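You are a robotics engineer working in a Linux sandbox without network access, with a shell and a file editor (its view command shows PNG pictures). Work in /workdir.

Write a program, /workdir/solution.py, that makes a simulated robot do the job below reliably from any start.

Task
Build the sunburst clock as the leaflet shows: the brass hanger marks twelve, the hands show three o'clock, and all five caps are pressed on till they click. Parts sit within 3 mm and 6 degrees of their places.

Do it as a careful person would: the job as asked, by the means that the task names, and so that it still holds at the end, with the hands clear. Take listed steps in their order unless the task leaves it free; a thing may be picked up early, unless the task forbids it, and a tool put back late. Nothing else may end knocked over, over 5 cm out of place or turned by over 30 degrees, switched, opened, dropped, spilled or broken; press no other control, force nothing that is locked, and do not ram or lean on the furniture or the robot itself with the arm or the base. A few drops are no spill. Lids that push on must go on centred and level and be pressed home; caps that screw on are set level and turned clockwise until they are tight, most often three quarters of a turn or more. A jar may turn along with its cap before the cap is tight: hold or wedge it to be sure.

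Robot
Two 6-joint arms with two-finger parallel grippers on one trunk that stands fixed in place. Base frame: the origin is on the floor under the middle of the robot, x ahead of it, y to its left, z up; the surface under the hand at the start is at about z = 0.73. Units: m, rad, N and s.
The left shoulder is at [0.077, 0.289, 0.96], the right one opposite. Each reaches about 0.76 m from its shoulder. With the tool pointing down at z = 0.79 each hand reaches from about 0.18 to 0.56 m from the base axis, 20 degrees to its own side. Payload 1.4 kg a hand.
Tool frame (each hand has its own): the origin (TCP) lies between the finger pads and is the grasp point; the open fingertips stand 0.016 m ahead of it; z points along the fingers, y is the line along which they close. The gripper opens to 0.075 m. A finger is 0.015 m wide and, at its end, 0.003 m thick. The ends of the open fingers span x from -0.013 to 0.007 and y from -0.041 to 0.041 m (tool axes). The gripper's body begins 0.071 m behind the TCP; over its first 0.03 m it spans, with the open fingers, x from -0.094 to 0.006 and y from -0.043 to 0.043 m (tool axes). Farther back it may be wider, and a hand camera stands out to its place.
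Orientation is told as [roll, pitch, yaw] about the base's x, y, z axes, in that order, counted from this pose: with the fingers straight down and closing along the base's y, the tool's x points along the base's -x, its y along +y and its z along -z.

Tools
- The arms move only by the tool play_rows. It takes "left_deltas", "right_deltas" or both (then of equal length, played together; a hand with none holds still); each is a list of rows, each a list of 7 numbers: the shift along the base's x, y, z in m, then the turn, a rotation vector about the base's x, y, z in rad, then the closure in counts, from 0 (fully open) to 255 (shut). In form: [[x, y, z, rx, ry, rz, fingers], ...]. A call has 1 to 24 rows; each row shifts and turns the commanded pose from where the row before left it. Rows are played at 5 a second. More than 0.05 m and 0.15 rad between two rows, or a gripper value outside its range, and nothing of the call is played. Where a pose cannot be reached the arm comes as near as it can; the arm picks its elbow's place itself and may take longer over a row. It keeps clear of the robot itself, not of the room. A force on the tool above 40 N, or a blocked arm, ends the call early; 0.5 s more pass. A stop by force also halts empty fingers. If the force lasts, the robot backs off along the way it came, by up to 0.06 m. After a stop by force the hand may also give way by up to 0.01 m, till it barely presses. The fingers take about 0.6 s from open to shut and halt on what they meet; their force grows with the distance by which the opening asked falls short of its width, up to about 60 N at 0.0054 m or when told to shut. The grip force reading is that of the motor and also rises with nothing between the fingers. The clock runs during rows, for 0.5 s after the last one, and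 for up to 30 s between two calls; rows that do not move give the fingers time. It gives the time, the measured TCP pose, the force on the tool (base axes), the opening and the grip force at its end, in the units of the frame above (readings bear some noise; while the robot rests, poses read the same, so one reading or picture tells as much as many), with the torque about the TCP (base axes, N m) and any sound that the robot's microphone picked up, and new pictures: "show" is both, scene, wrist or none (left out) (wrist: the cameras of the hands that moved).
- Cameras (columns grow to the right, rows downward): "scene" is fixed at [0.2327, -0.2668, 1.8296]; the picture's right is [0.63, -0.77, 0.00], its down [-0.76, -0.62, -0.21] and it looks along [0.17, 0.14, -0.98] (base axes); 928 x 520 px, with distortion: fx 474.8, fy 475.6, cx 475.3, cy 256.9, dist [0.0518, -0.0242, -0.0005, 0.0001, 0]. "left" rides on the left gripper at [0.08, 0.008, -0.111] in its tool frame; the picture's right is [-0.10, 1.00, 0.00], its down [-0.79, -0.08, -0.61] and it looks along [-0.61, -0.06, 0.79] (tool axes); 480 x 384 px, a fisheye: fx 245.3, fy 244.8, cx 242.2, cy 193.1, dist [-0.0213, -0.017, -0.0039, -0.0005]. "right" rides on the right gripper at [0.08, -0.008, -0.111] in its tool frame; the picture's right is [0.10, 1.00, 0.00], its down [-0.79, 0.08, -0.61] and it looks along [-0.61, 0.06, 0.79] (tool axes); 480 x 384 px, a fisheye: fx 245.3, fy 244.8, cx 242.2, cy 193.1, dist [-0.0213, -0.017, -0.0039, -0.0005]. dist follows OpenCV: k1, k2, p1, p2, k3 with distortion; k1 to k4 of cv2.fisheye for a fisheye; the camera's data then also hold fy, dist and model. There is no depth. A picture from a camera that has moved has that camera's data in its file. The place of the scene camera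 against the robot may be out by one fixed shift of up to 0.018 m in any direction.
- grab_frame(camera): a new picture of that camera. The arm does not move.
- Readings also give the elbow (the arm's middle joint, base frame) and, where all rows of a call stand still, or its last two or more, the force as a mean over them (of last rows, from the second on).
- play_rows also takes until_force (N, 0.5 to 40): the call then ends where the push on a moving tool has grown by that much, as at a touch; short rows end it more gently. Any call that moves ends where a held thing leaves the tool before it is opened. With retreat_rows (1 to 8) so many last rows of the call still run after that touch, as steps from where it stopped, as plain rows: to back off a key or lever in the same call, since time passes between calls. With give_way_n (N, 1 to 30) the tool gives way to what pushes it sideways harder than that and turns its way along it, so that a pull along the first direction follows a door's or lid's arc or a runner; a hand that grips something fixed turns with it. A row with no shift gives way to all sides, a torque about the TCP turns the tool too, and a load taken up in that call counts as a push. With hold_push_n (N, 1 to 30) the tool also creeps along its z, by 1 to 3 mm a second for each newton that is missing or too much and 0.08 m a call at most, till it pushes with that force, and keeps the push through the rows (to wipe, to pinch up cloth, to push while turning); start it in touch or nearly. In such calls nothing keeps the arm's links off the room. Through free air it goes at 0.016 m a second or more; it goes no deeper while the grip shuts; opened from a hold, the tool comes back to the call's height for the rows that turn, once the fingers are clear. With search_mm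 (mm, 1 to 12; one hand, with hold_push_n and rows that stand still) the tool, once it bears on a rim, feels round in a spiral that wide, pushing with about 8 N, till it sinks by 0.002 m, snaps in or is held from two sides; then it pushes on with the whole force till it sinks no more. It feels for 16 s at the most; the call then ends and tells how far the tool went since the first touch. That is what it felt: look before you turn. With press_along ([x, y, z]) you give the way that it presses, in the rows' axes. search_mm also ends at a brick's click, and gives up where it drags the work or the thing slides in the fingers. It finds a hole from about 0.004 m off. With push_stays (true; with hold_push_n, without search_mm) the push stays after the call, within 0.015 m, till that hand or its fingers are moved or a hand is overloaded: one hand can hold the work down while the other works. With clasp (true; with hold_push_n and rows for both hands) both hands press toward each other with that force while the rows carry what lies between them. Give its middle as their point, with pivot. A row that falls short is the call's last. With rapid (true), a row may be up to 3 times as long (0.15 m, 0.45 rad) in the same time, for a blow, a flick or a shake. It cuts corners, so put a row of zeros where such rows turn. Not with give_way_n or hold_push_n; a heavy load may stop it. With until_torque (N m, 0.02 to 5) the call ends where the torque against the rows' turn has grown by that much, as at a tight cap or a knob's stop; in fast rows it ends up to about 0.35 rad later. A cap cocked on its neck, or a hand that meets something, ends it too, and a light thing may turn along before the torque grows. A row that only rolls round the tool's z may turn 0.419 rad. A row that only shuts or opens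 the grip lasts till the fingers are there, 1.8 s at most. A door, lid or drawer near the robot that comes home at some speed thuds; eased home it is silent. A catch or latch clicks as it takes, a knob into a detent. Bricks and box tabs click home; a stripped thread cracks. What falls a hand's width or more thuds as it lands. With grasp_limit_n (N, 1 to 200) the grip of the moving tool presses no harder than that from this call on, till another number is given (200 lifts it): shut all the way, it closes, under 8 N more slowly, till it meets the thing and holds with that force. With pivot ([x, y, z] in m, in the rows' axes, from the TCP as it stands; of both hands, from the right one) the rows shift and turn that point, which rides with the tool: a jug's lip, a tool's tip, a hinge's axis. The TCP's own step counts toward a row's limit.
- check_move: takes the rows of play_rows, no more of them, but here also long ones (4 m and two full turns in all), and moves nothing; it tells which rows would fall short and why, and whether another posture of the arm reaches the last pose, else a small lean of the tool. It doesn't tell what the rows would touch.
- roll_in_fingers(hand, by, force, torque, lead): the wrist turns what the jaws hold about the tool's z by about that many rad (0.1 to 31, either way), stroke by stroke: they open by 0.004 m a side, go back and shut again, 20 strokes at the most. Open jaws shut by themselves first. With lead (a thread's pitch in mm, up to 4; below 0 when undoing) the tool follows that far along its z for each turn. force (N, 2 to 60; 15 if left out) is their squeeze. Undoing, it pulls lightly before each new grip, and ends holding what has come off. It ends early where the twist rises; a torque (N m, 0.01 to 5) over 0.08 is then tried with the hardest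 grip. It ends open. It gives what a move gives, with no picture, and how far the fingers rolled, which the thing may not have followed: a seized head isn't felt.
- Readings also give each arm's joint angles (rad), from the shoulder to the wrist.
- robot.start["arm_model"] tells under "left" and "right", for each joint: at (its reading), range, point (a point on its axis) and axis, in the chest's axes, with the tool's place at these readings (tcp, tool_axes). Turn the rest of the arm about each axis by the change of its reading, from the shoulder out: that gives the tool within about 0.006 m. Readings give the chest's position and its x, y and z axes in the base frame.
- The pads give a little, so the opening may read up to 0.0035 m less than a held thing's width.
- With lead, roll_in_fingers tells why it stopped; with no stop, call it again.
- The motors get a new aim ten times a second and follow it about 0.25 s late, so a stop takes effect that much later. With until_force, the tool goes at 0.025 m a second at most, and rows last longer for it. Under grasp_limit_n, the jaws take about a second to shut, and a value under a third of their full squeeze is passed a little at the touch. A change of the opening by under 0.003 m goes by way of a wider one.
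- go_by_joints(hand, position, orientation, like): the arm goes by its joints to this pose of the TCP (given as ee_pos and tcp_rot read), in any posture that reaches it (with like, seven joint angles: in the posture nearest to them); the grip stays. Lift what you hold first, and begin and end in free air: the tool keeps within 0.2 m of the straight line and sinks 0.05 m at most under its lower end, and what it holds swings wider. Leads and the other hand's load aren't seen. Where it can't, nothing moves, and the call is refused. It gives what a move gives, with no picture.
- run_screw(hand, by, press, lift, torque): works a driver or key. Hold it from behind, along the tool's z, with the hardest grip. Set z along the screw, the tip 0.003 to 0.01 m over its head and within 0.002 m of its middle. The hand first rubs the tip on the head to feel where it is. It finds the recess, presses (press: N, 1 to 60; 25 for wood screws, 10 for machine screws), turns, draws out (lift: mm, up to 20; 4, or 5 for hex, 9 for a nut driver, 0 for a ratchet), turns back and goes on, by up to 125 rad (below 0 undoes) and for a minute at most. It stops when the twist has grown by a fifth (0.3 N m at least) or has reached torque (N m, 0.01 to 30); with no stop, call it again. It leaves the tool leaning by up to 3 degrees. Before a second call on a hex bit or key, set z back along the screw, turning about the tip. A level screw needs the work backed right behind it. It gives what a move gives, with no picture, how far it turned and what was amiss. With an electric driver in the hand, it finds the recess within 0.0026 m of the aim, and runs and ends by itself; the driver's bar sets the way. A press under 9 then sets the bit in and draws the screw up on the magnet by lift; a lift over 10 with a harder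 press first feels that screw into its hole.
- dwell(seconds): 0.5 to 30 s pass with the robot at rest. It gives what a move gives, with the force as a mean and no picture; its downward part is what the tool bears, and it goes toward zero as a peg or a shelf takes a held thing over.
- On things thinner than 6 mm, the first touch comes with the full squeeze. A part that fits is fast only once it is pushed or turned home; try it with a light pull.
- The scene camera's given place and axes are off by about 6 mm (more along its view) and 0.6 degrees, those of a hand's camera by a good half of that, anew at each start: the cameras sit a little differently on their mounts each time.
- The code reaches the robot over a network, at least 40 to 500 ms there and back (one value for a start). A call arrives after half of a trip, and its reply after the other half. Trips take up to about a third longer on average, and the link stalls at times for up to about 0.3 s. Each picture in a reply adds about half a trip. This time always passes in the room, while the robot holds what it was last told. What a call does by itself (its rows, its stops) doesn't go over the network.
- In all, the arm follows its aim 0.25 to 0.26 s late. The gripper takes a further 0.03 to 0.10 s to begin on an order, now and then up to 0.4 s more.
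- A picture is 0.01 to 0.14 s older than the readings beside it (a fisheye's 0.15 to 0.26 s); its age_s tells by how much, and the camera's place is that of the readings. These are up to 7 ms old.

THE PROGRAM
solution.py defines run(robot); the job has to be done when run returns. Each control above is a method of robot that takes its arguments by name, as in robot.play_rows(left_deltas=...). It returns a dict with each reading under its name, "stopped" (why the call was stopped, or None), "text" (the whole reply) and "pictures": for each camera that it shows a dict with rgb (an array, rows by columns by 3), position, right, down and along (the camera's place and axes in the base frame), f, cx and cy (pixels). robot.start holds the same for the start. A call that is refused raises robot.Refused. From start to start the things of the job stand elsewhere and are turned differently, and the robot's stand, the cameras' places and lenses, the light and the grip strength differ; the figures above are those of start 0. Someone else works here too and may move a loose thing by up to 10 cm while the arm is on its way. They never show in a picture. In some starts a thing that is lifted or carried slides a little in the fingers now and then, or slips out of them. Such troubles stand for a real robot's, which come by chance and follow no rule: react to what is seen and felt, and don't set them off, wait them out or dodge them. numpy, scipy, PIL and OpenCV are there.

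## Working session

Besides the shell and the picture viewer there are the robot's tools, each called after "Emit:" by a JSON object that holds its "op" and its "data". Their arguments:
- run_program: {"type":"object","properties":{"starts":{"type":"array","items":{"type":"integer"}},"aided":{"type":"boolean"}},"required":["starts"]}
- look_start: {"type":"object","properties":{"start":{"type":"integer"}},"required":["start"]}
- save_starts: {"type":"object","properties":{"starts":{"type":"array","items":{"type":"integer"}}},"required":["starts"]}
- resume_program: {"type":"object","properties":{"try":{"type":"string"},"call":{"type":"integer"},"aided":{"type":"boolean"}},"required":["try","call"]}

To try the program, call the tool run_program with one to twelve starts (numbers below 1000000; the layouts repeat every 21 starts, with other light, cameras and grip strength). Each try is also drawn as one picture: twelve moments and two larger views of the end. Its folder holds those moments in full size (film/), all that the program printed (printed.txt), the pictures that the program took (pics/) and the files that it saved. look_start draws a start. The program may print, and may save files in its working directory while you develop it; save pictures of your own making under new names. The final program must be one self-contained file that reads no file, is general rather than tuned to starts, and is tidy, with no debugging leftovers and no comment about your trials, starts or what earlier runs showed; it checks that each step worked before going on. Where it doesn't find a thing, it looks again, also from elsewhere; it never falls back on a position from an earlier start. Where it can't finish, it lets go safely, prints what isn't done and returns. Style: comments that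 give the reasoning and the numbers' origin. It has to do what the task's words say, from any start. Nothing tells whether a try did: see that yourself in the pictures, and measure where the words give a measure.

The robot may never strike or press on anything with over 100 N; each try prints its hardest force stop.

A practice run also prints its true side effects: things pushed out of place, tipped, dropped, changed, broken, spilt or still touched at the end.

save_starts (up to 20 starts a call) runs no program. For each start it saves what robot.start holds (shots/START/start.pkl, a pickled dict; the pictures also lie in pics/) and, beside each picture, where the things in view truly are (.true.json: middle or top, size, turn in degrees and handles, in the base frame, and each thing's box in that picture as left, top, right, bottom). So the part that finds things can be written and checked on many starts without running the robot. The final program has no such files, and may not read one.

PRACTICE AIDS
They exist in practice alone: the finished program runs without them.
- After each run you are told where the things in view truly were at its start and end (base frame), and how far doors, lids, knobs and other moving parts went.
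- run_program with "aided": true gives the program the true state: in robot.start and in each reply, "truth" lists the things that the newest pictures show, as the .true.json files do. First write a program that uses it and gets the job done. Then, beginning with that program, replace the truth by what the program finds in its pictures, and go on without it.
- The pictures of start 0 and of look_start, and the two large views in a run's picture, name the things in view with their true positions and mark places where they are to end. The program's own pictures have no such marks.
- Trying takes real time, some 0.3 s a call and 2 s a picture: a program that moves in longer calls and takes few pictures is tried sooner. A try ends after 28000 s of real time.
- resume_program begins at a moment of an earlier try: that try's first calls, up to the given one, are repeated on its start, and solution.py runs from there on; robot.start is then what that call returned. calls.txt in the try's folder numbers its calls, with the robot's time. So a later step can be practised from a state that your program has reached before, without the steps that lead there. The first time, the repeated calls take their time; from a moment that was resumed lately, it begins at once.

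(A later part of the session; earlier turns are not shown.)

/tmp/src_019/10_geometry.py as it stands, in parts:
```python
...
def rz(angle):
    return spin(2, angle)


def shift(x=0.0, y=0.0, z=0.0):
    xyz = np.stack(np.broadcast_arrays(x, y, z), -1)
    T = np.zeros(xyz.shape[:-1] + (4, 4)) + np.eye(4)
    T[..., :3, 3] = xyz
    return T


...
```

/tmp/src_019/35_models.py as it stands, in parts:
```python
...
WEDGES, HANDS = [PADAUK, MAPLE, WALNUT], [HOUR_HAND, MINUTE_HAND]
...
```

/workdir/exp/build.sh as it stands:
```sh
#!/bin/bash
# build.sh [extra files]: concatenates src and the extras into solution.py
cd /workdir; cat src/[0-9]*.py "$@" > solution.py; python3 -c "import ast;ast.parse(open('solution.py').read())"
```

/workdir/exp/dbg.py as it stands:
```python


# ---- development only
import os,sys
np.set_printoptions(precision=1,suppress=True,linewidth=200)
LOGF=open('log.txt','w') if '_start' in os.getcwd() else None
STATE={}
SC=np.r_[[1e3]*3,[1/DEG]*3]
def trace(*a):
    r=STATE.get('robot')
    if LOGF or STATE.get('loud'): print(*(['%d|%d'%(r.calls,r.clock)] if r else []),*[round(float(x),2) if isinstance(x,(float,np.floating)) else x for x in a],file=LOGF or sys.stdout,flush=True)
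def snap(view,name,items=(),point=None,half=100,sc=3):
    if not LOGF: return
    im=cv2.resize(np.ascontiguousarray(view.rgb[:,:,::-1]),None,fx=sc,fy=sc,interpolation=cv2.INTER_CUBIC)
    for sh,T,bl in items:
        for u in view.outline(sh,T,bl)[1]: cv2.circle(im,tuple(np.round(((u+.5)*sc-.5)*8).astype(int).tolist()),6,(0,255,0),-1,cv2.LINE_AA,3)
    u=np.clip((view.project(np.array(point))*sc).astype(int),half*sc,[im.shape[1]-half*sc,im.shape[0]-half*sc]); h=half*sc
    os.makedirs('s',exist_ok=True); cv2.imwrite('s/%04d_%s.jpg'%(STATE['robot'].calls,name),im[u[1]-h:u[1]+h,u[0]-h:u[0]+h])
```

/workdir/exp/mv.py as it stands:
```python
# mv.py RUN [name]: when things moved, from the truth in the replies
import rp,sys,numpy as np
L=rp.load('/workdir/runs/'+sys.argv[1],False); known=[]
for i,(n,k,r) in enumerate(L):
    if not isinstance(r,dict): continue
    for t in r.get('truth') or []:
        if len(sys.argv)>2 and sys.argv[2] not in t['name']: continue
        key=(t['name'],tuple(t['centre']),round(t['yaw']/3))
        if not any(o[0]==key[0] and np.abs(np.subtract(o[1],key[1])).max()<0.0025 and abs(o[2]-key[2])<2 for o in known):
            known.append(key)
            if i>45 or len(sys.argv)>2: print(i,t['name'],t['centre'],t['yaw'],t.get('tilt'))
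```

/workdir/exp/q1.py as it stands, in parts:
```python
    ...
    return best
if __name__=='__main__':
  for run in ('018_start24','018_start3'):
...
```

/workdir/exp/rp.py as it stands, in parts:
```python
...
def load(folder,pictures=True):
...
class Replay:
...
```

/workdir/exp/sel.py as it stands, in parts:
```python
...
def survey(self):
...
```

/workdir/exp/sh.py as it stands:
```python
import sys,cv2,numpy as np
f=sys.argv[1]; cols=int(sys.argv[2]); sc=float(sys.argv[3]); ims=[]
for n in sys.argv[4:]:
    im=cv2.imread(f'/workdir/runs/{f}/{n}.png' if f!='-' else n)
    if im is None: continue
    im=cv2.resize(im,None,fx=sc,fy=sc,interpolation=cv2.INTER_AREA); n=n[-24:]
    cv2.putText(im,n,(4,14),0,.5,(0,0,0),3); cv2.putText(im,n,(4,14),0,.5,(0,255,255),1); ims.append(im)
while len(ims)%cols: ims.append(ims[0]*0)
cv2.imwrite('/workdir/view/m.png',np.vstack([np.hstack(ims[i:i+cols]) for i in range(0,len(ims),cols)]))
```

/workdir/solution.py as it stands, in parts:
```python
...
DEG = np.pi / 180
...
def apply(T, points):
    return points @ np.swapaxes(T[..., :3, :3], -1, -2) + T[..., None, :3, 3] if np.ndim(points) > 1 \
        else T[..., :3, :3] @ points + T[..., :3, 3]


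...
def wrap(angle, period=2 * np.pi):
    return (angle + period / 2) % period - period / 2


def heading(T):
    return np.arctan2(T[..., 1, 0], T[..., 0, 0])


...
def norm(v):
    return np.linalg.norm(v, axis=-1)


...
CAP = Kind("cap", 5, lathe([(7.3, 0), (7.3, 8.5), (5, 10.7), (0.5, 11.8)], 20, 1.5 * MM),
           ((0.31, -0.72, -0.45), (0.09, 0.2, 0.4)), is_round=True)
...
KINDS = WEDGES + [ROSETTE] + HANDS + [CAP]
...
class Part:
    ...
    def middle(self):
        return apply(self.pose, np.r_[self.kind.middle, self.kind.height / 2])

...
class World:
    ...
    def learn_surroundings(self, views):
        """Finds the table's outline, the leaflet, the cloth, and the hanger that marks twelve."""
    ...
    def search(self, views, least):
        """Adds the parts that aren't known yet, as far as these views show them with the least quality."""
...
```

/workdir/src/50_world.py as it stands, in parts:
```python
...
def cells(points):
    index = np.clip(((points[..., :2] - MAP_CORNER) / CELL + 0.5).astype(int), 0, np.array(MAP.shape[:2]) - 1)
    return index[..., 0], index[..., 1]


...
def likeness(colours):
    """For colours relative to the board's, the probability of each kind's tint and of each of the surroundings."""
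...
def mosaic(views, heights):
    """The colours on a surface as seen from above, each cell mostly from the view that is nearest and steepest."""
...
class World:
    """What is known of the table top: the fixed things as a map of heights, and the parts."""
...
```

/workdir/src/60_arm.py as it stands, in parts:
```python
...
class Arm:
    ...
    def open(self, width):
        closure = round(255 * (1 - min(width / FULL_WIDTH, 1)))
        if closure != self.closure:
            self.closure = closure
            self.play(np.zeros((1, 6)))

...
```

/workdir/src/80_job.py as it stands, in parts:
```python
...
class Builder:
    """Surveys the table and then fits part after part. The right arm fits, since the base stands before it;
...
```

```bash
cd /workdir; df -h . /tmp | cat; cat exp/dv.py | head -20; mkdir -p /tmp/sv; cat > exp/sv0.py <<'E'
# caches the calibrated survey views of runs
import sys,os,pickle; sys.path.insert(0,'/workdir')
import rp, solution as S
class Stop(Exception): pass
for run in sys.argv[1:]:
    R=rp.Replay('/workdir/runs/'+run); B=S.Builder(R)
    def learn(self,views):
        truth={}
        for n,k,r in R.L[:R.calls+1]:
            if isinstance(r,dict):
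                for t in r.get('truth') or []: truth[t['name'],tuple(round(x*50) for x in t['centre'])]=t
        pickle.dump((self.board,views,list(truth.values())),open(f'/tmp/sv/{run}.pkl','wb')); raise Stop
    S.World.learn_surroundings=learn
    try: B.survey()
    except Stop: print(run,'ok',flush=True)
    except BaseException as e: print(run,'fail',repr(e)[:100],flush=True)
E
exp/build.sh exp/dbg.py; cd exp; export OMP_NUM_THREADS=1; L=$(ls ../runs | grep -E "^0(17|18|19|20|21)_"); A=$(echo "$L" | awk 'NR%2'); B=$(echo "$L" | awk 'NR%2==0'); (python3 sv0.py $A > /tmp/a.txt &  python3 sv0.py $B > /tmp/b.txt; wait); cat /tmp/a.txt /tmp/b.txt | tr '\n' ';'
```

```text
Filesystem      Size  Used Avail Use% Mounted on
/dev/vda        252G  3.6G   78G   5% /
/dev/vda        252G  3.6G   78G   5% /
import sys,os; sys.path[:0]=['/workdir','/workdir/exp']
from solution import *
import rp,pickle,time
np.set_printoptions(precision=2,suppress=True,linewidth=190)
def reading(d,side):
    r=d[side+'_tcp_rot']; return shift(*d[side+'_ee_pos'])@rz(r[2])@ry(r[1])@rx(r[0])@DOWN
def campose(p):
    u,_,vt=np.linalg.svd(np.array([p['right'],p['down'],p['along']],float).T); T=shift(*p['position']); T[:3,:3]=u@vt; return T
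def draw(view,items,sc=3,mask=True,blockers=(),gamma=1):
    im=cv2.resize(np.ascontiguousarray(view.rgb[:,:,::-1]),None,fx=sc,fy=sc,interpolation=cv2.INTER_CUBIC)
    if gamma!=1: im=(255*(im/255.)**gamma).astype(np.uint8)
    if mask:
        m=cv2.resize(view.free.astype(np.uint8),None,fx=sc,fy=sc,interpolation=cv2.INTER_NEAREST)
        im[m!=cv2.erode(m,np.ones((3,3)))]=(255,0,255)
    for sh,T in items:
        for u in view.outline(sh,T,blockers)[1]: cv2.circle(im,tuple(np.round(((u+.5)*sc-.5)*8).astype(int).tolist()),7,(0,255,0),-1,cv2.LINE_AA,3)
    return im
def crop(im,view,point,half,sc):
    u=(view.project(np.array(point))*sc).astype(int); im=cv2.copyMakeBorder(im,half,half,half,half,0); u=np.clip(u,0,[im.shape[1]-2*half,im.shape[0]-2*half])
    return im[u[1]:u[1]+2*half,u[0]:u[0]+2*half].copy()
017_start24 ok;017_start66 ok;018_start3 fail End("call 2: go_by_joints ['hand', 'position', 'orientation', 'like'] but log has play_rows ['right_;019_start10 ok;019_start16 ok;019_start2 ok;019_start3 ok;019_start5 ok;019_start9 ok;020_start12 ok;020_start19 ok;020_start3 ok;020_start5 ok;020_start7 ok;020_start9 ok;021_start27 ok;021_start6 ok;021_start90 ok;017_start45 ok;018_start24 fail End("call 2: go_by_joints ['hand', 'position', 'orientation', 'like'] but log has play_rows ['right_;019_start1 ok;019_start12 ok;019_start19 ok;019_start24 ok;019_start4 ok;019_start7 ok;020_start10 ok;020_start16 ok;020_start2 ok;020_start4 ok;020_start6 ok;020_start8 ok;021_start111 ok;021_start48 ok;021_start69 ok;
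```

```bash
cd /workdir; cat > exp/sv.py <<'E'
# survey regression against the truth; sv.py [runs]
from dv import *
import solution as S, glob, multiprocessing as mp
cv2.setNumThreads(1)
def name(t):
    n=t['name']
    return [k for k in KINDS if k.name.split()[0] in n.replace('clock cap','cap')][0]
def world(run):
    board,views,truth=pickle.load(open(f'/tmp/sv/{run}.pkl','rb')); W=World(board); W.learn_surroundings(views); return W,views,truth
def one(run):
    t0=time.process_time(); W,views,truth=world(run); W.search(views,0.35); out=[]; used=set(); low=[]
    for t in truth:
        try: k=name(t)
        except IndexError: continue
        c=np.array(t['centre']); cand=[(norm(apply(p.pose,np.r_[(p.kind.corners[:,:2].max(0)+p.kind.corners[:,:2].min(0))/2,p.kind.height/2])-c),i) for i,p in enumerate(W.parts) if p.kind.upright is k]
        d,i=min(cand,default=(1,0))
        if d>0.03: out.append('MISS %s(%d,%d)'%(k.name[:6],c[0]*1e3,c[1]*1e3)); continue
        used.add(i); p=W.parts[i]; dz=(p.middle[2]-c[2])*1e3
        if d>0.009 or abs(dz)>3.2 or (not k.is_round and abs(wrap(heading(p.pose)-t['yaw']*DEG))>8*DEG): out.append('off %s(%d,%d) d%d dz%d q%.2f'%(p.kind.name[:6],c[0]*1e3,c[1]*1e3,d*1e3,dz,p.quality))
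        elif p.quality<.5: low.append('%s%.2f'%(k.name[:3],p.quality))
    for i,p in enumerate(W.parts):
        if i not in used and p.kind.upright is not CAP: out.append('PHANTOM %s(%d,%d)q%.2f'%(p.kind.name[:6],*p.middle[:2]*1e3,p.quality))
    caps=' '.join('%s(%d,%d)%.2f'%(p.kind.name[0].replace('c',''),*p.middle[:2]*1e3,p.quality) for p in sorted(W.parts,key=lambda p:p.middle[1]) if p.kind.upright is CAP)
    return '%-12s %s | %s | %s'%(run[1:].replace('start',''),'; '.join(out),' '.join(low),caps)
if __name__=='__main__':
    runs=sys.argv[1:] or sorted((os.path.basename(f)[:-4] for f in glob.glob('/tmp/sv/*.pkl')),key=lambda r:int(r.split('start')[1])%21)
    with mp.Pool(2) as P:
        for l in P.imap(one,runs): print(l,flush=True)
E
cd exp; export OMP_NUM_THREADS=1; time python3 sv.py
```

```text
19_1         off hour h(565,-418) d7 dz-4 q0.59; off minute(597,-518) d7 dz-5 q0.62 |  | l(680,-84)0.74 (414,-39)0.83 (306,30)0.61 (404,96)0.54 (615,204)0.53
19_2          |  | (499,49)0.82 (441,61)0.78 (628,103)0.50 (427,133)0.73 (483,164)0.71
20_2          |  | (499,48)0.82 (441,61)0.77 u(625,104)0.66 (426,133)0.72 (483,163)0.71
19_24         |  | (408,-37)0.84 (537,23)0.89 (645,29)0.83 (655,152)0.67 (292,245)0.79
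19_3         off minute(597,-518) d4 dz-3 q0.66 |  | (408,-37)0.83 (537,23)0.84 (644,29)0.80 (655,152)0.63 (291,244)0.73
17_45         |  | (408,-37)0.90 (537,23)0.91 (644,29)0.85 (655,151)0.68 (291,244)0.75
17_66         |  | (408,-38)0.84 (538,23)0.81 (644,28)0.80 (656,151)0.56 (291,243)0.58
17_24         |  | (408,-38)0.84 (537,23)0.88 (645,28)0.85 (656,151)0.82 (292,244)0.80
20_3          |  | (408,-36)0.83 (538,23)0.84 (645,29)0.77 (656,152)0.60 (292,245)0.71
20_4         off rosett(650,-145) d6 dz-3 q0.66 |  | (563,105)0.86 (569,167)0.85 (594,201)0.77 (373,225)0.80 (529,233)0.86
19_4          |  | (565,104)0.84 (571,166)0.87 (596,200)0.78 (375,225)0.70 (532,233)0.84
19_5          |  | (672,-110)0.79 (644,35)0.53 (297,39)0.75 (541,59)0.74 (567,209)0.79
20_5         off minute(597,-518) d7 dz-3 q0.68 |  | (672,-111)0.78 (297,38)0.75 (636,45)0.65 (542,58)0.73 (568,208)0.80
21_111       off maple (652,124) d9 dz-4 q0.58; off minute(597,-518) d4 dz-5 q0.62 |  | (686,-130)0.73 (651,-68)0.64 (321,207)0.72 (508,237)0.75 (338,241)0.73
21_69        MISS maple (357,-552); off padauk(668,-556) d18 dz-1 q0.93; off maple (652,124) d19 dz-3 q0.64; off walnut(297,-448) d11 dz-2 q0.82; MISS maple (466,-472); off walnut(377,156) d11 dz0 q0.86; off padauk(429,-657) d19 dz0 q0.89; off maple (522,122) d11 dz0 q0.86; off walnut(483,-368) d9 dz0 q0.93; off rosett(674,-194) d10 dz-1 q0.74; off hour h(565,-418) d13 dz0 q0.66; off minute(597,-518) d16 dz0 q0.69; off cap(332,237) d15 dz0 q0.76; PHANTOM maple (739,-16)q0.39 |  | l(680,-143)0.79 (651,-78)0.71 (329,206)0.68 u(516,231)0.69 (346,239)0.76
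21_6         MISS maple (357,-552); off maple (652,124) d12 dz-4 q0.63; MISS maple (466,-472); off cap(332,237) d10 dz0 q0.83; PHANTOM maple (257,-494)q0.41 |  | (686,-132)0.82 (651,-71)0.74 (325,208)0.78 (511,235)0.79 (341,241)0.83
21_27        off maple (652,124) d7 dz-3 q0.52; off minute(597,-518) d3 dz-4 q0.65 |  | (685,-129)0.68 (651,-68)0.59 (321,207)0.54 l(506,239)0.53 u(333,244)0.54
21_48         |  | (686,-129)0.78 (650,-68)0.79 (321,207)0.64 u(507,238)0.52 (337,240)0.61
21_90         |  | l(683,-132)0.75 (650,-68)0.58 (321,207)0.63 u(507,238)0.57 (337,239)0.62
20_6         MISS maple (357,-552); off maple (652,124) d10 dz-4 q0.62; MISS maple (466,-472); off cap(332,237) d9 dz0 q0.84; PHANTOM maple (738,-11)q0.48; PHANTOM maple (256,-496)q0.45 |  | (685,-132)0.86 (651,-70)0.65 (323,208)0.78 (509,236)0.83 (339,241)0.84
19_7          | map0.46 | (315,75)0.77 (580,165)0.89 (305,171)0.80 (350,209)0.79 (575,234)0.64
20_7         off maple (661,89) d9 dz-1 q0.58 |  | (316,75)0.81 (581,164)0.88 (306,171)0.76 (352,209)0.77 (582,234)0.63
20_8          |  | (330,-177)0.79 (626,-172)0.78 (410,-35)0.88 (308,39)0.55 (477,231)0.59
20_9         off cap(664,-78) d12 dz0 q0.62 |  | (652,-74)0.62 (514,49)0.83 l(656,81)0.55 (408,283)0.70
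19_9         off cap(664,-78) d14 dz0 q0.66 |  | (650,-72)0.66 (513,49)0.79 (656,81)0.37 (406,283)0.71
19_10        off maple (379,-747) d14 dz0 q0.79; off padauk(483,-552) d9 dz0 q0.88; off maple (349,-646) d10 dz0 q0.83; off hour h(565,-518) d11 dz-5 q0.63; off minute(597,-618) d11 dz0 q0.44 |  | u(654,-362)0.63 u(660,-86)0.63 (406,70)0.77 (337,71)0.79 (477,153)0.79
20_10        off maple (379,-747) d13 dz0 q0.78; off padauk(483,-552) d9 dz0 q0.88; off maple (349,-646) d10 dz0 q0.82; off hour h(565,-518) d9 dz-1 q0.64; off minute(597,-618) d11 dz0 q0.43 |  | u(654,-363)0.63 u(660,-86)0.62 (406,69)0.79 (338,70)0.78 (478,153)0.78
19_12        off padauk(480,248) d9 dz0 q0.84; off maple (360,-621) d13 dz0 q0.90; off walnut(455,-61) d9 dz0 q0.81; off padauk(655,-572) d16 dz-1 q0.87; off maple (678,47) d13 dz0 q0.73; off walnut(377,-418) d9 dz-2 q0.82; off maple (478,-660) d14 dz-1 q0.85; off padauk(377,-502) d10 dz0 q0.84; off maple (485,76) d10 dz-1 q0.79; off walnut(646,-456) d17 dz-2 q0.45; off rosett(670,-84) d12 dz-1 q0.67; off hour h(565,-468) d15 dz-4 q0.62; off minute(597,-568) d16 dz-5 q0.66; off cap(620,-21) d12 dz0 q0.76 |  | (674,-214)0.77 (619,-8)0.76 (468,20)0.79 (417,56)0.71 (542,137)0.69
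20_12        off padauk(480,248) d9 dz0 q0.84; off maple (360,-621) d13 dz0 q0.90; off walnut(455,-61) d9 dz0 q0.81; off padauk(655,-572) d16 dz-1 q0.87; off maple (678,47) d12 dz0 q0.74; off walnut(377,-418) d9 dz-2 q0.81; off maple (478,-660) d14 dz-1 q0.85; off padauk(377,-502) d10 dz0 q0.84; off maple (485,76) d10 dz-1 q0.75; off walnut(646,-456) d17 dz-3 q0.55; off rosett(670,-84) d11 dz0 q0.66; off hour h(565,-468) d13 dz0 q0.62; off minute(597,-568) d16 dz-5 q0.66; off cap(620,-21) d12 dz0 q0.76 |  | (674,-214)0.81 (619,-8)0.76 (468,19)0.80 (417,56)0.70 (542,137)0.71
19_16         |  | l(655,7)0.57 (507,85)0.67 (431,163)0.78 (652,221)0.54 (541,294)0.66
20_16         |  | l(655,7)0.56 (508,85)0.68 (431,163)0.76 (652,221)0.53 (542,294)0.69
19_19        off padauk(483,-12) d9 dz-1 q0.76; off maple (464,-603) d9 dz1 q0.87; off walnut(381,159) d14 dz0 q0.71; off maple (265,72) d14 dz0 q0.77; MISS walnut(640,-245); off padauk(377,72) d13 dz0 q0.75; off maple (355,-621) d11 dz0 q0.72; off walnut(502,260) d16 dz0 q0.73; off maple (547,77) d11 dz0 q0.73; off minute(597,-518) d6 dz-4 q0.66; off cap(499,151) d13 dz0 q0.68 |  | (661,-72)0.62 (599,-19)0.71 (667,15)0.76 (512,151)0.68 (309,172)0.47
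20_19        off padauk(483,-12) d9 dz-1 q0.76; off maple (464,-603) d9 dz0 q0.86; off walnut(381,159) d15 dz0 q0.70; off maple (265,72) d14 dz-1 q0.76; off padauk(377,72) d14 dz0 q0.76; off maple (355,-621) d11 dz0 q0.72; off walnut(502,260) d16 dz0 q0.75; off maple (547,77) d11 dz0 q0.73; off cap(499,151) d14 dz0 q0.69 |  | (661,-73)0.66 (600,-19)0.73 (667,14)0.80 (513,151)0.69 (309,172)0.50
real	2m19.696s
user	4m32.478s
sys	0m0.625s
```

```bash
cd /workdir/exp; python3 - <<'E'
import re
s=open('sv.py').read()
s=s.replace("""    for t in truth:
        try: k=name(t)
        except IndexError: continue
        c=np.array(t['centre']); cand=[(norm(apply(p.pose,np.r_[(p.kind.corners[:,:2].max(0)+p.kind.corners[:,:2].min(0))/2,p.kind.height/2])-c),i)""","""    centre=lambda p: apply(p.pose,np.r_[(p.kind.corners[:,:2].max(0)+p.kind.corners[:,:2].min(0))/2,p.kind.height/2])
    pairs=[(np.array(t['centre']),centre(p)) for t in truth if 'wedge' in t['name'] for p in W.parts if p.kind is name(t) and norm(centre(p)-t['centre'])<.03]
    a,b=np.array(pairs).transpose(1,0,2); x=least_squares(lambda x:(apply(shift(x[0],x[1])@rz(x[2]),a)-b)[:,:2].ravel(),np.zeros(3),loss='cauchy',f_scale=.002).x; A=shift(x[0],x[1])@rz(x[2])
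    for t in truth:
        try: k=name(t)
        except IndexError: continue
        c=apply(A,np.array(t['centre'])); cand=[(norm(centre(p)-c),i)""").replace("d>0.009","d>0.006")
open('sv.py','w').write(s)
E
cat > t3.py <<'E'
from sv import *
ims=[]
for run in ['021_start6','021_start69','019_start19']:
    W,views,truth=world(run); col,seen=mosaic(views,W.ground+.01); sh=likeness(col)
    print(run,views[0].white,views[-1].white)
    for t in truth:
        if 'maple' in t['name'] or 'walnut' in t['name'] and '19' in run:
            c=cells(np.array(t['centre'])); v=col[c]; l=np.log(v+.03); print(t['name'][:6],t['centre'],v*views[0].white,np.array([l[0]-l[1],l[2]-l[1],l[1]-.03]),{getattr(k,'name',k)[:5]:round(float(x[c]),2) for k,x in sh.items() if x[c]>.03})
    ims.append(np.clip(col*views[0].white,0,255).astype(np.uint8)[40:340,::-1,::-1][::-1])
cv2.imwrite('/workdir/view/m.png',cv2.resize(np.vstack(ims[::2]),None,fx=1.6,fy=1.6))
E
python3 t3.py
```

```text
021_start6 [153.12 139.11 125.22] [142.65 145.79 139.86]
maple  [0.357, -0.552, 0.746] [254.54 248.07 203.29] [-0.07 -0.09  0.57] {'board': 0.41, 'paper': 0.38, 'maple': 0.05}
maple  [0.652, 0.124, 0.74] [165.58 129.35  91.73] [ 0.15 -0.23 -0.07] {'table': 0.94, 'base': 0.04}
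maple  [0.466, -0.472, 0.746] [254.99 254.93 215.79] [-0.09 -0.06  0.59] {'board': 0.62, 'paper': 0.2}
maple  [0.522, 0.122, 0.746] [262.84 217.72 171.68] [ 0.09 -0.13  0.44] {'maple': 0.97}
021_start69 [182.18 182.22 169.93] [144.28 145.38 132.14]
maple  [0.357, -0.552, 0.746] [246.71 236.56 215.  ] [ 0.04 -0.03  0.25] {'board': 0.13, 'paper': 0.87}
maple  [0.652, 0.124, 0.74] [197.24 168.16 124.82] [ 0.16 -0.22 -0.08] {'table': 0.96}
maple  [0.466, -0.472, 0.746] [253.96 254.98 254.92] [-0.    0.07  0.33] {'board': 0.64, 'paper': 0.33}
maple  [0.522, 0.122, 0.746] [299.18 277.02 229.98] [ 0.08 -0.11  0.41] {'paper': 0.13, 'maple': 0.85}
019_start19 [132.21 134.22 123.63] [119.07 120.08 114.94]
maple  [0.464, -0.603, 0.742] [234.14 211.27 165.51] [ 0.12 -0.16  0.44] {'maple': 0.98}
walnut [0.381, 0.159, 0.746] [94.78 73.48 60.19] [ 0.26 -0.11 -0.58] {'walnu': 0.99}
maple  [0.265, 0.072, 0.737] [249.47 230.01 190.55] [ 0.09 -0.1   0.53] {'paper': 0.08, 'maple': 0.9}
walnut [0.64, -0.245, 0.741] [79.87 56.01 39.45] [ 0.35 -0.25 -0.83] {'base': 0.11, 'padau': 0.04, 'walnu': 0.35, 'roset': 0.32, 'cap': 0.12}
maple  [0.355, -0.621, 0.737] [254.5  245.87 205.83] [ 0.05 -0.09  0.59] {'paper': 0.52, 'maple': 0.43}
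walnut [0.502, 0.26, 0.737] [106.58  87.    65.73] [ 0.21 -0.19 -0.42] {'table': 0.37, 'base': 0.15, 'walnu': 0.46}
maple  [0.547, 0.077, 0.746] [231.89 212.33 170.62] [ 0.1  -0.13  0.45] {'maple': 0.98}
walnut [0.282, -0.274, 0.74] [111.03  85.27  68.14] [ 0.27 -0.14 -0.44] {'walnu': 0.97}
```

View /workdir/view/m.png

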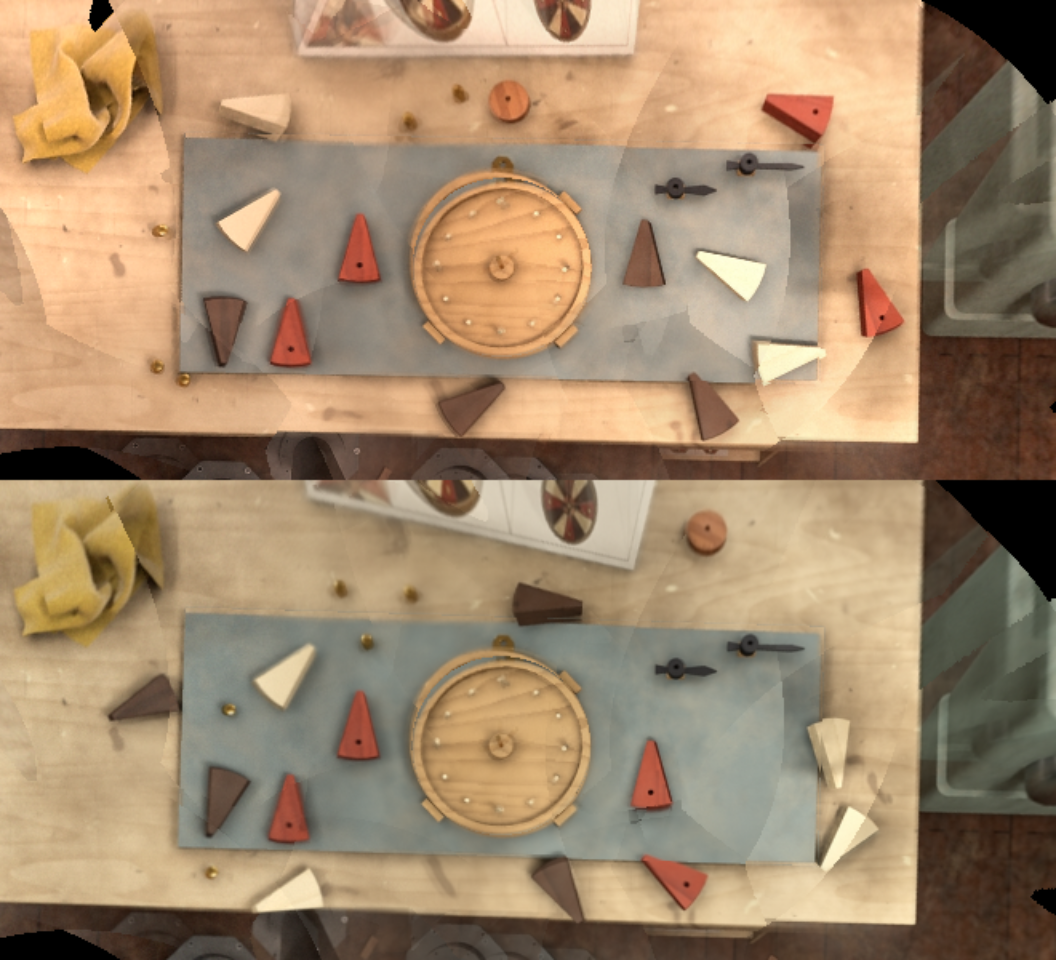

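```bash
cd /workdir/exp; cat > t3.py <<'E'
from sv import *
import collections
def f(run):
    W,views,truth=world(run); col,seen=mosaic(views,W.ground+.012); out=[]
    W.search(views,.35)
    for p in W.parts:
        if p.quality>.55 and p.kind.upright is not CAP:
            pts=apply(p.pose,p.kind.tops[norm(p.kind.footprint-p.kind.middle)<(.008 if p.kind in HANDS else .012)]); l=np.log(np.median(col[cells(pts)],0)+.03)
            out.append((p.kind.name,l[0]-l[1],l[2]-l[1],l[1]-.03,p.middle[0]))
    return out
runs=sorted(os.path.basename(f)[:-4] for f in glob.glob('/tmp/sv/*.pkl') if '019' not in f)
with mp.Pool(2) as P: R=sum(P.map(f,runs),[])
for k in KINDS[:-1]:
    a=np.array([r[1:] for r in R if r[0]==k.name]); print(k.name,len(a),'mean',a.mean(0)[:3],'sd',a.std(0)[:3],'min',a.min(0)[:3],'max',a.max(0)[:3],'corr',np.corrcoef(a.T)[[0,0,1,1],[1,2,2,3]],k.tint)
E
OMP_NUM_THREADS=1 python3 t3.py; cd ..; grep -E "PICK|FIT|LAY|TROUBLE|SHOVE|DONE|seen|found cap|found up|found ly" runs/020_start9/log.txt | cut -c1-120 | awk -F'|' '$1>=262' | grep -v -E " 0\.[012][0-9]? [0-9.]*$" | head -32
```

```text
padauk wedge 84 mean [ 0.7  -0.17 -0.44] sd [0.03 0.02 0.1 ] min [ 0.55 -0.2  -0.68] max [ 0.76 -0.13 -0.22] corr [-0.61 -0.55  0.18  0.49] ((0.7, -0.16, -0.6), (0.1, 0.06, 0.35))
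maple wedge 77 mean [ 0.1  -0.13  0.47] sd [0.02 0.02 0.08] min [ 0.01 -0.17  0.29] max [ 0.15 -0.06  0.66] corr [-0.85 -0.21  0.16 -0.16] ((0.115, -0.15, 0.44), (0.03, 0.03, 0.14))
walnut wedge 84 mean [ 0.26 -0.13 -0.55] sd [0.02 0.02 0.1 ] min [ 0.22 -0.2  -0.8 ] max [ 0.34 -0.08 -0.25] corr [-0.81 -0.11 -0.09  0.08] ((0.26, -0.12, -0.7), (0.05, 0.045, 0.25))
rosette 21 mean [ 0.43 -0.34 -0.2 ] sd [0.02 0.04 0.07] min [ 0.39 -0.39 -0.3 ] max [ 0.47 -0.28 -0.05] corr [-0.75 -0.66  0.56 -0.21] ((0.45, -0.33, -0.25), (0.06, 0.06, 0.25))
hour hand 21 mean [ 0.06  0.04 -0.97] sd [0.01 0.01 0.1 ] min [ 0.04  0.02 -1.25] max [ 0.08  0.06 -0.8 ] corr [-0.17 -0.5  -0.06  0.07] ((0.06, 0.03, -0.85), (0.05, 0.06, 0.3))
minute hand 20 mean [ 0.05  0.06 -0.74] sd [0.01 0.01 0.1 ] min [ 0.03  0.02 -0.98] max [ 0.06  0.07 -0.57] corr [ 0.12 -0.11 -0.44  0.17] ((0.06, 0.03, -0.85), (0.05, 0.06, 0.3))
262|461    seen cap 0.74 [-2.3  3.3  1.4 -0.7 -0.8  0. ]
270|476 TROUBLE the fingers missed the cap
273|479 SHOVE cap [662.8 -68.9 737.4] right risk inf gain 10.91 [-17.7 -17.7   0. ] 11.0 lean 40.0 1.41
277|487    seen cap 0.6 [11.8  1.6 -2.2  0.   1.6 -0. ]
277|487 SHOVE cap [674.8 -67.4 735.3] right risk inf gain 11.41 [-21.  -50.8   0. ] 11.0 lean 45.0 1.57
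282|500    seen cap 0.68 [-0.7 -1.8  1.9  1.6 -1.2 -0. ]
287|509    seen cap 0.1 [-0.1  0.6 -1.3 -1.3  0.5 -0. ]
287|509    found cap [ 657.8 -109.4  735.6] 0.6 0.0
287|509 PICK cap [ 657.8 -109.4  735.6] right cost 7.79   lean 41.03 turn 30.0 w 13.0 27.0
291|519    seen cap 0.39 [-8.3  1.2  0.1 -0.   1.   0. ]
293|525    found lying cap [ 372.8 -176.   768. ] 0.61 0.0
293|525    found cap [ 658.3 -108.6  735.9] 0.57 0.0
293|525    found cap [641.1 -94.  736. ] 0.52 0.0
293|525 SHOVE lying cap [ 372.8 -176.   768. ] right risk inf gain 13.24 [15.8 19.4  0. ] 11.0 lean 5.0 0.16
297|532    seen lying cap 0.2 [  2.3  -6.9  23.1 -41.3  -5.4   5.2]
297|532    found cap [472.4 -93.5 769.4] 0.69 0.0
297|532    found cap [ 644.1 -116.3  735.8] 0.33 0.0
297|532 PICK cap [472.4 -93.5 769.4] right cost 3.78 direct fine lean 15.0 turn -60.0 w 13.0 20.0
300|537    seen cap 0.38 [ -2.7  -2.8  -3.1 -14.3  14.7  -1.9]
300|537    found cap [ 658.8 -108.9  735.5] 0.86 0.0
300|537    found cap [ 658.4 -109.   735.7] 0.86 1.0
300|537    found cap [640.9 -91.2 735.1] 0.39 0.0
300|537 PICK cap [ 658.8 -108.9  735.5] right cost 7.91   lean 41.03 turn 30.0 w 13.0 27.0
304|546    seen cap 0.44 [-5.   3.6  2.1 -0.6  0.1  0. ]
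304|546 PICK cap [ 653.8 -105.2  737.5] right cost 7.06   lean 34.0 turn -15.0 w 13.0 27.0
306|551    seen cap 0.73 [ 4.7 -3.1 -1.4  0.7 -0.9  0. ]
312|558 LAY cap [ 400. -340.  739.] cost 2.65 onward 1.18 spare 32.79
319|571 PICK cap [ 398.9 -340.9  744.9] right cost 1.13 direct fine lean 7.0 turn 45.0 w 13.0 27.0
323|579    seen cap 0.83 [-1.3  1.1 -0.5  0.3 -0.2 60. ]
323|579 PICK cap [ 397.7 -339.8  744.4] right cost 1.15 direct fine lean 7.0 turn -75.0 w 13.0 27.0
325|582    seen cap 0.76 [-0.1  0.  -0.  -0.2 -0.8 -0. ]
331|590 FIT cap at 12 0.92
```

```bash
cd /workdir; ls runs/020_start3/s | tail -22 | head -8; python3 exp/sh.py - 4 0.55 runs/020_start3/s/{0413,0458,0462,0466}_seen.jpg runs/020_start10/s/{0124,0127}_seen.jpg runs/020_start3/s/0450_seat.jpg runs/020_start9/s/0140_seen.jpg; ls runs/020_start3/s | grep -E "^04[01]"
```

```text
0422_load.jpg
0427_load.jpg
0431_load.jpg
0437_load.jpg
0439_load.jpg
0444_load.jpg
0450_seat.jpg
0454_seen.jpg
0401_load.jpg
0404_load.jpg
0410_seat.jpg
0414_seen.jpg[ WARN:0@0.010] global loadsave.cpp:275 findDecoder imread_('runs/020_start3/s/0413_seen.jpg'): can't open/read file: check file path/integrity
```

View /workdir/view/m.png

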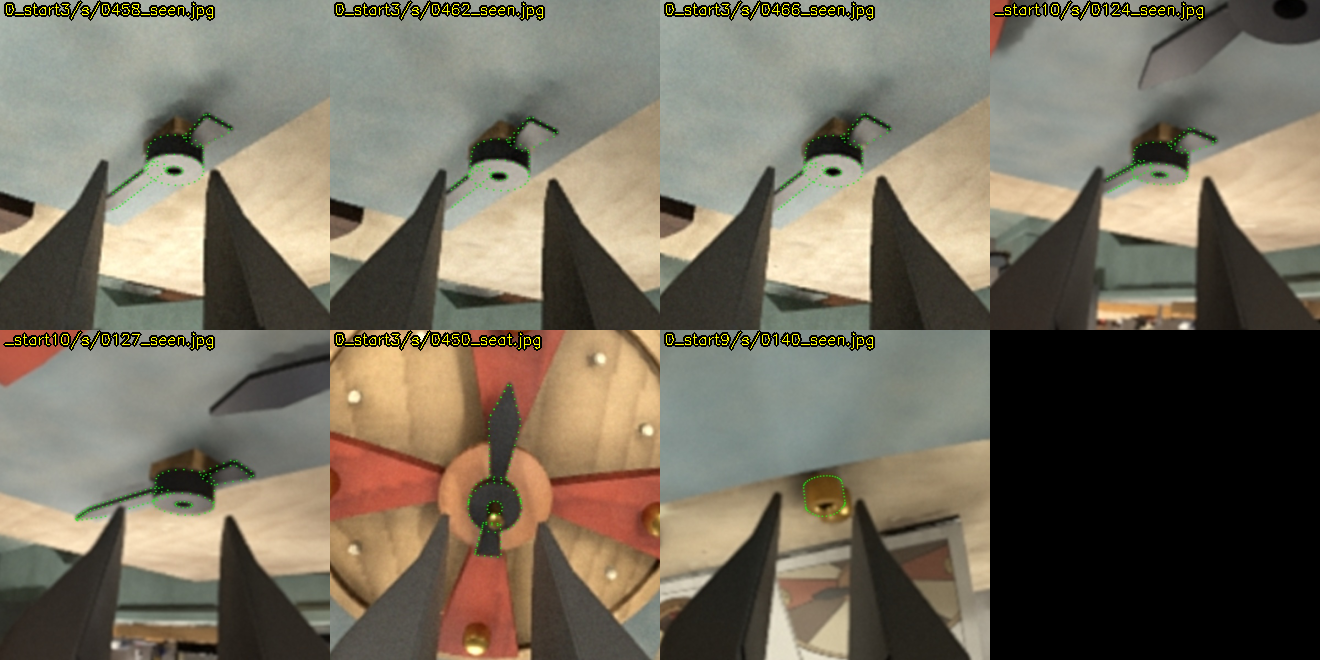

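```bash
cd /workdir; python3 exp/sh.py - 4 0.55 runs/020_start12/s/{0052,0065,0075,0094}_seen.jpg runs/020_start4/s/{0080,0099}_seen.jpg runs/020_start10/s/{0102,0117}_seen.jpg runs/020_start6/s/{0051,0060}_seen.jpg runs/020_start19/s/{0052,0068}_seen.jpg
```

```text
(no output)
```

View /workdir/view/m.png

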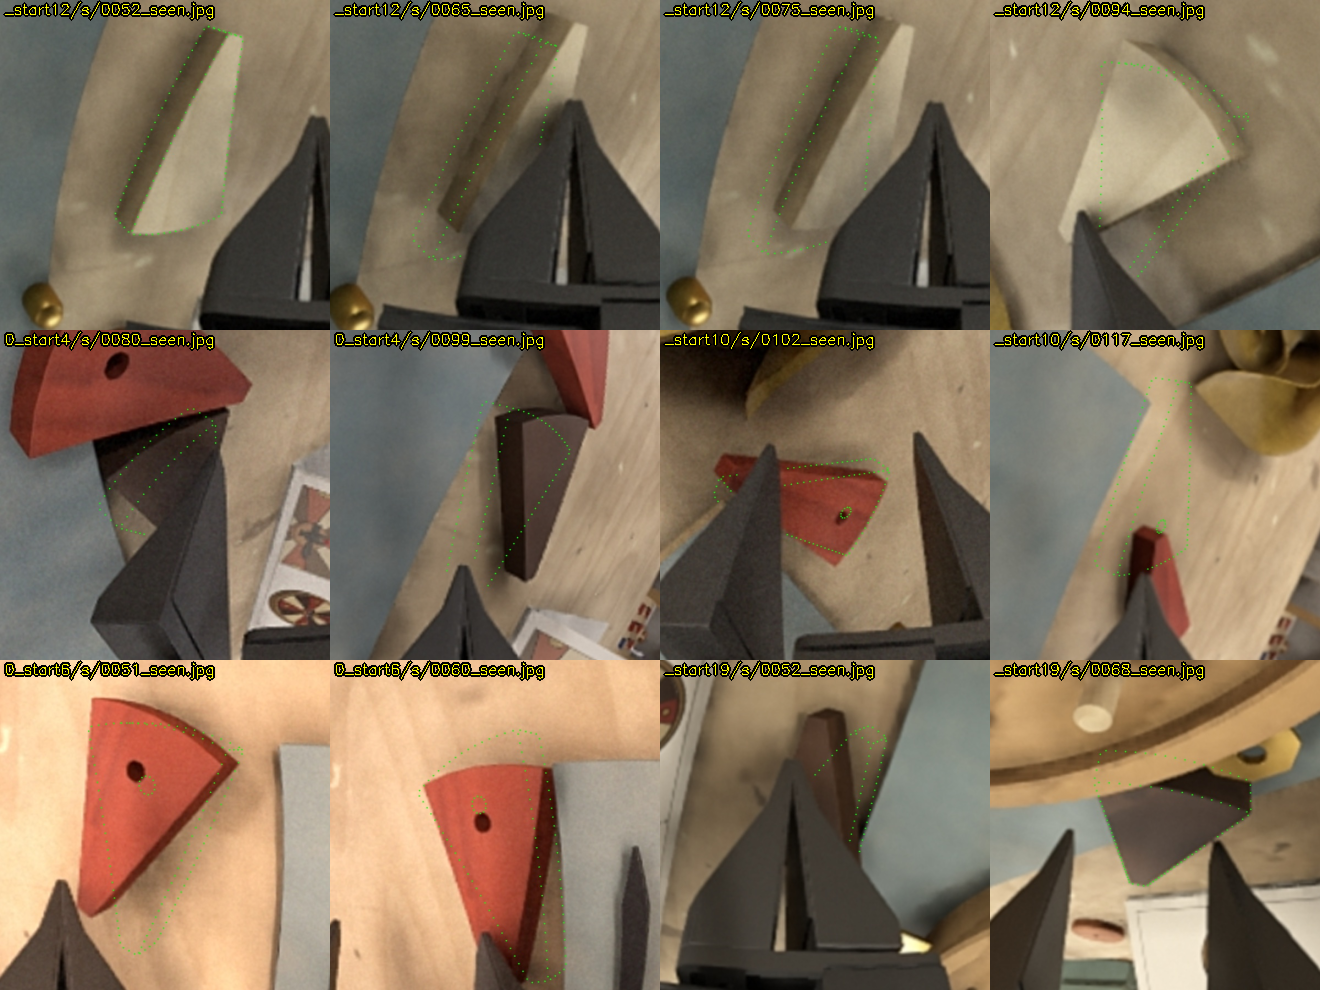

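```bash
cd /workdir; sed -n '/^46|89 SHOVE/,/^99|/p' runs/020_start12/log.txt | grep -E "look|seen|found maple.*0\.[5-9]|SHOVE" | cut -c1-120; cd exp; python3 mv.py 020_start12 | head; python3 mv.py 020_start6 | head -4;  python3 mv.py 020_start19 | head -3; python3 - <<'E'
import rp,numpy as np
L=rp.load('/workdir/runs/020_start12',False)
for i in (50,51,58,64,74,84,89,98): r=L[i][2]; print(i,L[i][0],r.get('right_joint angles'),r.get('right_ee_pos'))
E
```

```text
46|89 SHOVE maple wedge [678.1  50.7 737.1] right risk 8.51 gain 3.25 [-9.2 -3.8 34. ] 11.0 lean 50.0 2.92
52|116     look None None [-0.  0. -0. -0.  0.  0.]
52|116    seen maple wedge 0.68 [ 9.1  5.4 -0.5  0.5  0.8  0.1]
52|116 SHOVE maple wedge [687.3  56.1 736.7] left risk inf gain 9.64 [-12.1  -7.   48.6] 11.0 lean 45.0 1.65
59|138     look 0.76 20 [-1.1  0.1 -0.4  0.1  0.1 -0.2]
59|138    seen maple wedge 0.67 [-6.5 -8.4  1.8 -0.4 -0.4 -0.4]
59|138 SHOVE maple wedge [680.8  47.8 738.4] right risk inf gain 9.52 [-10.3  -4.7  38.8] 11.0 lean 50.0 3.03
65|154     look None None [ 0. -0.  0.  0.  0.  0.]
65|154    seen maple wedge 0.08 [ 0.9 -3.  -1.4  0.1  0.5  1.2]
65|154    found maple wedge [689.5  55.6 737.8] 0.54 0.0
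69|167     look 0.41 277 [ 0.2 -0.9  0.1 -0.3  0.  -0.2]
69|167    found maple wedge [681.2  48.  736.8] 0.68 0.0
69|167 SHOVE maple wedge [681.2  48.  736.8] right risk 12.85 gain 7.41 [-10.2  -4.8  38.8] 11.0 lean 50.0 3.15
75|183     look None None [ 0.  0.  0. -0.  0.  0.]
75|183    seen maple wedge 0.09 [-0.4 -0.5 -0.6 -1.1 -0.5  2.9]
75|183    found maple wedge [645.   30.8 740.3] 0.12 0.0
79|196     look 0.39 275 [ 0.  -0.8  0.  -0.3  0.1 -0.2]
79|196    found maple wedge [680.6  48.5 737. ] 0.69 0.0
79|196 SHOVE maple wedge [680.6  48.5 737. ] right risk 12.93 gain 7.68 [-10.2  -4.8  38.8] 11.0 lean 50.0 3.1
85|212     look None None [ 0.  0.  0. -0.  0. -0.]
85|212    seen maple wedge 0.37 [7.4 0.1 0.7 1.1 1.2 0.6]
85|212    found maple wedge [690.2  56.  737.4] 0.6 0.0
85|212    found maple wedge [656.3  18.  740.6] 0.1 0.01
85|212    found maple wedge [677.    0.5 736.8] 0.08 0.1
85|212 SHOVE maple wedge [690.2  56.  737.4] right risk inf gain 9.37 [-8.  -3.  29.1] 11.0 lean 55.0 4.44
90|226     look None None [-0. -0.  0.  0.  0. -0.]
90|226    seen maple wedge 0.64 [-0.1 -1.  -1.  -0.7 -0.7 -0.5]
94|234     look None None [-0. -0.  0. -0.  0.  0.]
94|234    seen maple wedge 0.09 [-0.1  0.7  1.1  0.3 -0.2 -4.2]
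94|234    found maple wedge [684.6  53.  735.9] 0.58 0.0
94|234    found maple wedge [646.5   0.5 736.3] 0.13 0.0
94|234    found maple wedge [669.6 -14.8 740.5] 0.05 0.0
94|234 SHOVE maple wedge [684.6  53.  735.9] right risk inf gain 9.73 [-11.3  -5.7  43.7] 11.0 lean 50.0 6.89
99|250     look None None [ 0.  0.  0. -0.  0.  0.]
55 maple clock wedge [0.682, 0.045, 0.737] -85.0 0
59 brass clock cap [0.469, 0.011, 0.745] -64.0 0
107 padauk clock wedge [0.658, -0.573, 0.737] -89.0 0
116 padauk clock wedge [0.661, -0.54, 0.737] -89.0 0
148 walnut clock wedge [0.611, -0.43, 0.746] 104.0 0
48 padauk clock wedge [0.676, -0.561, 0.737] -113.0 0
50 padauk clock wedge [0.682, -0.564, 0.737] -121.0 0
57 padauk clock wedge [0.65, -0.55, 0.737] -90.0 0
68 padauk clock wedge [0.667, -0.551, 0.737] -61.0 0
51 walnut clock wedge [0.647, -0.244, 0.74] 99.0 14
59 walnut clock wedge [0.623, -0.249, 0.746] 124.0 0
62 walnut clock wedge [0.618, -0.252, 0.746] 128.0 0
50 play_rows [0.48, 1.388, 0.0, 0.703, -0.012, 1.552, 1.538] [0.6862, 0.0787, 0.8198]
51 play_rows [0.478, 1.388, 0.0, 0.703, -0.005, 1.552, 1.538] [0.6858, 0.0784, 0.8194]
58 play_rows [-0.693, 0.11, 0.0, 1.887, 1.03, 1.595, -0.063] [0.2719, -0.4849, 0.9324]
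64 play_rows [0.471, 1.414, 0.0, 0.726, 0.003, 1.552, 1.536] [0.68, 0.0693, 0.7892]
74 play_rows [0.475, 1.428, 0.0, 0.665, 0.033, 1.552, 1.538] [0.6843, 0.074, 0.7997]
84 play_rows [0.475, 1.421, 0.0, 0.695, 0.016, 1.552, 1.536] [0.6823, 0.0722, 0.795]
89 play_rows [0.635, 1.484, 0.0, 0.644, -0.079, 1.677, -1.503] [0.6839, 0.0836, 0.7942]
98 play_rows [0.482, 1.477, 0.0, 0.553, 0.065, 1.559, 1.538] [0.6907, 0.0824, 0.8093]
```

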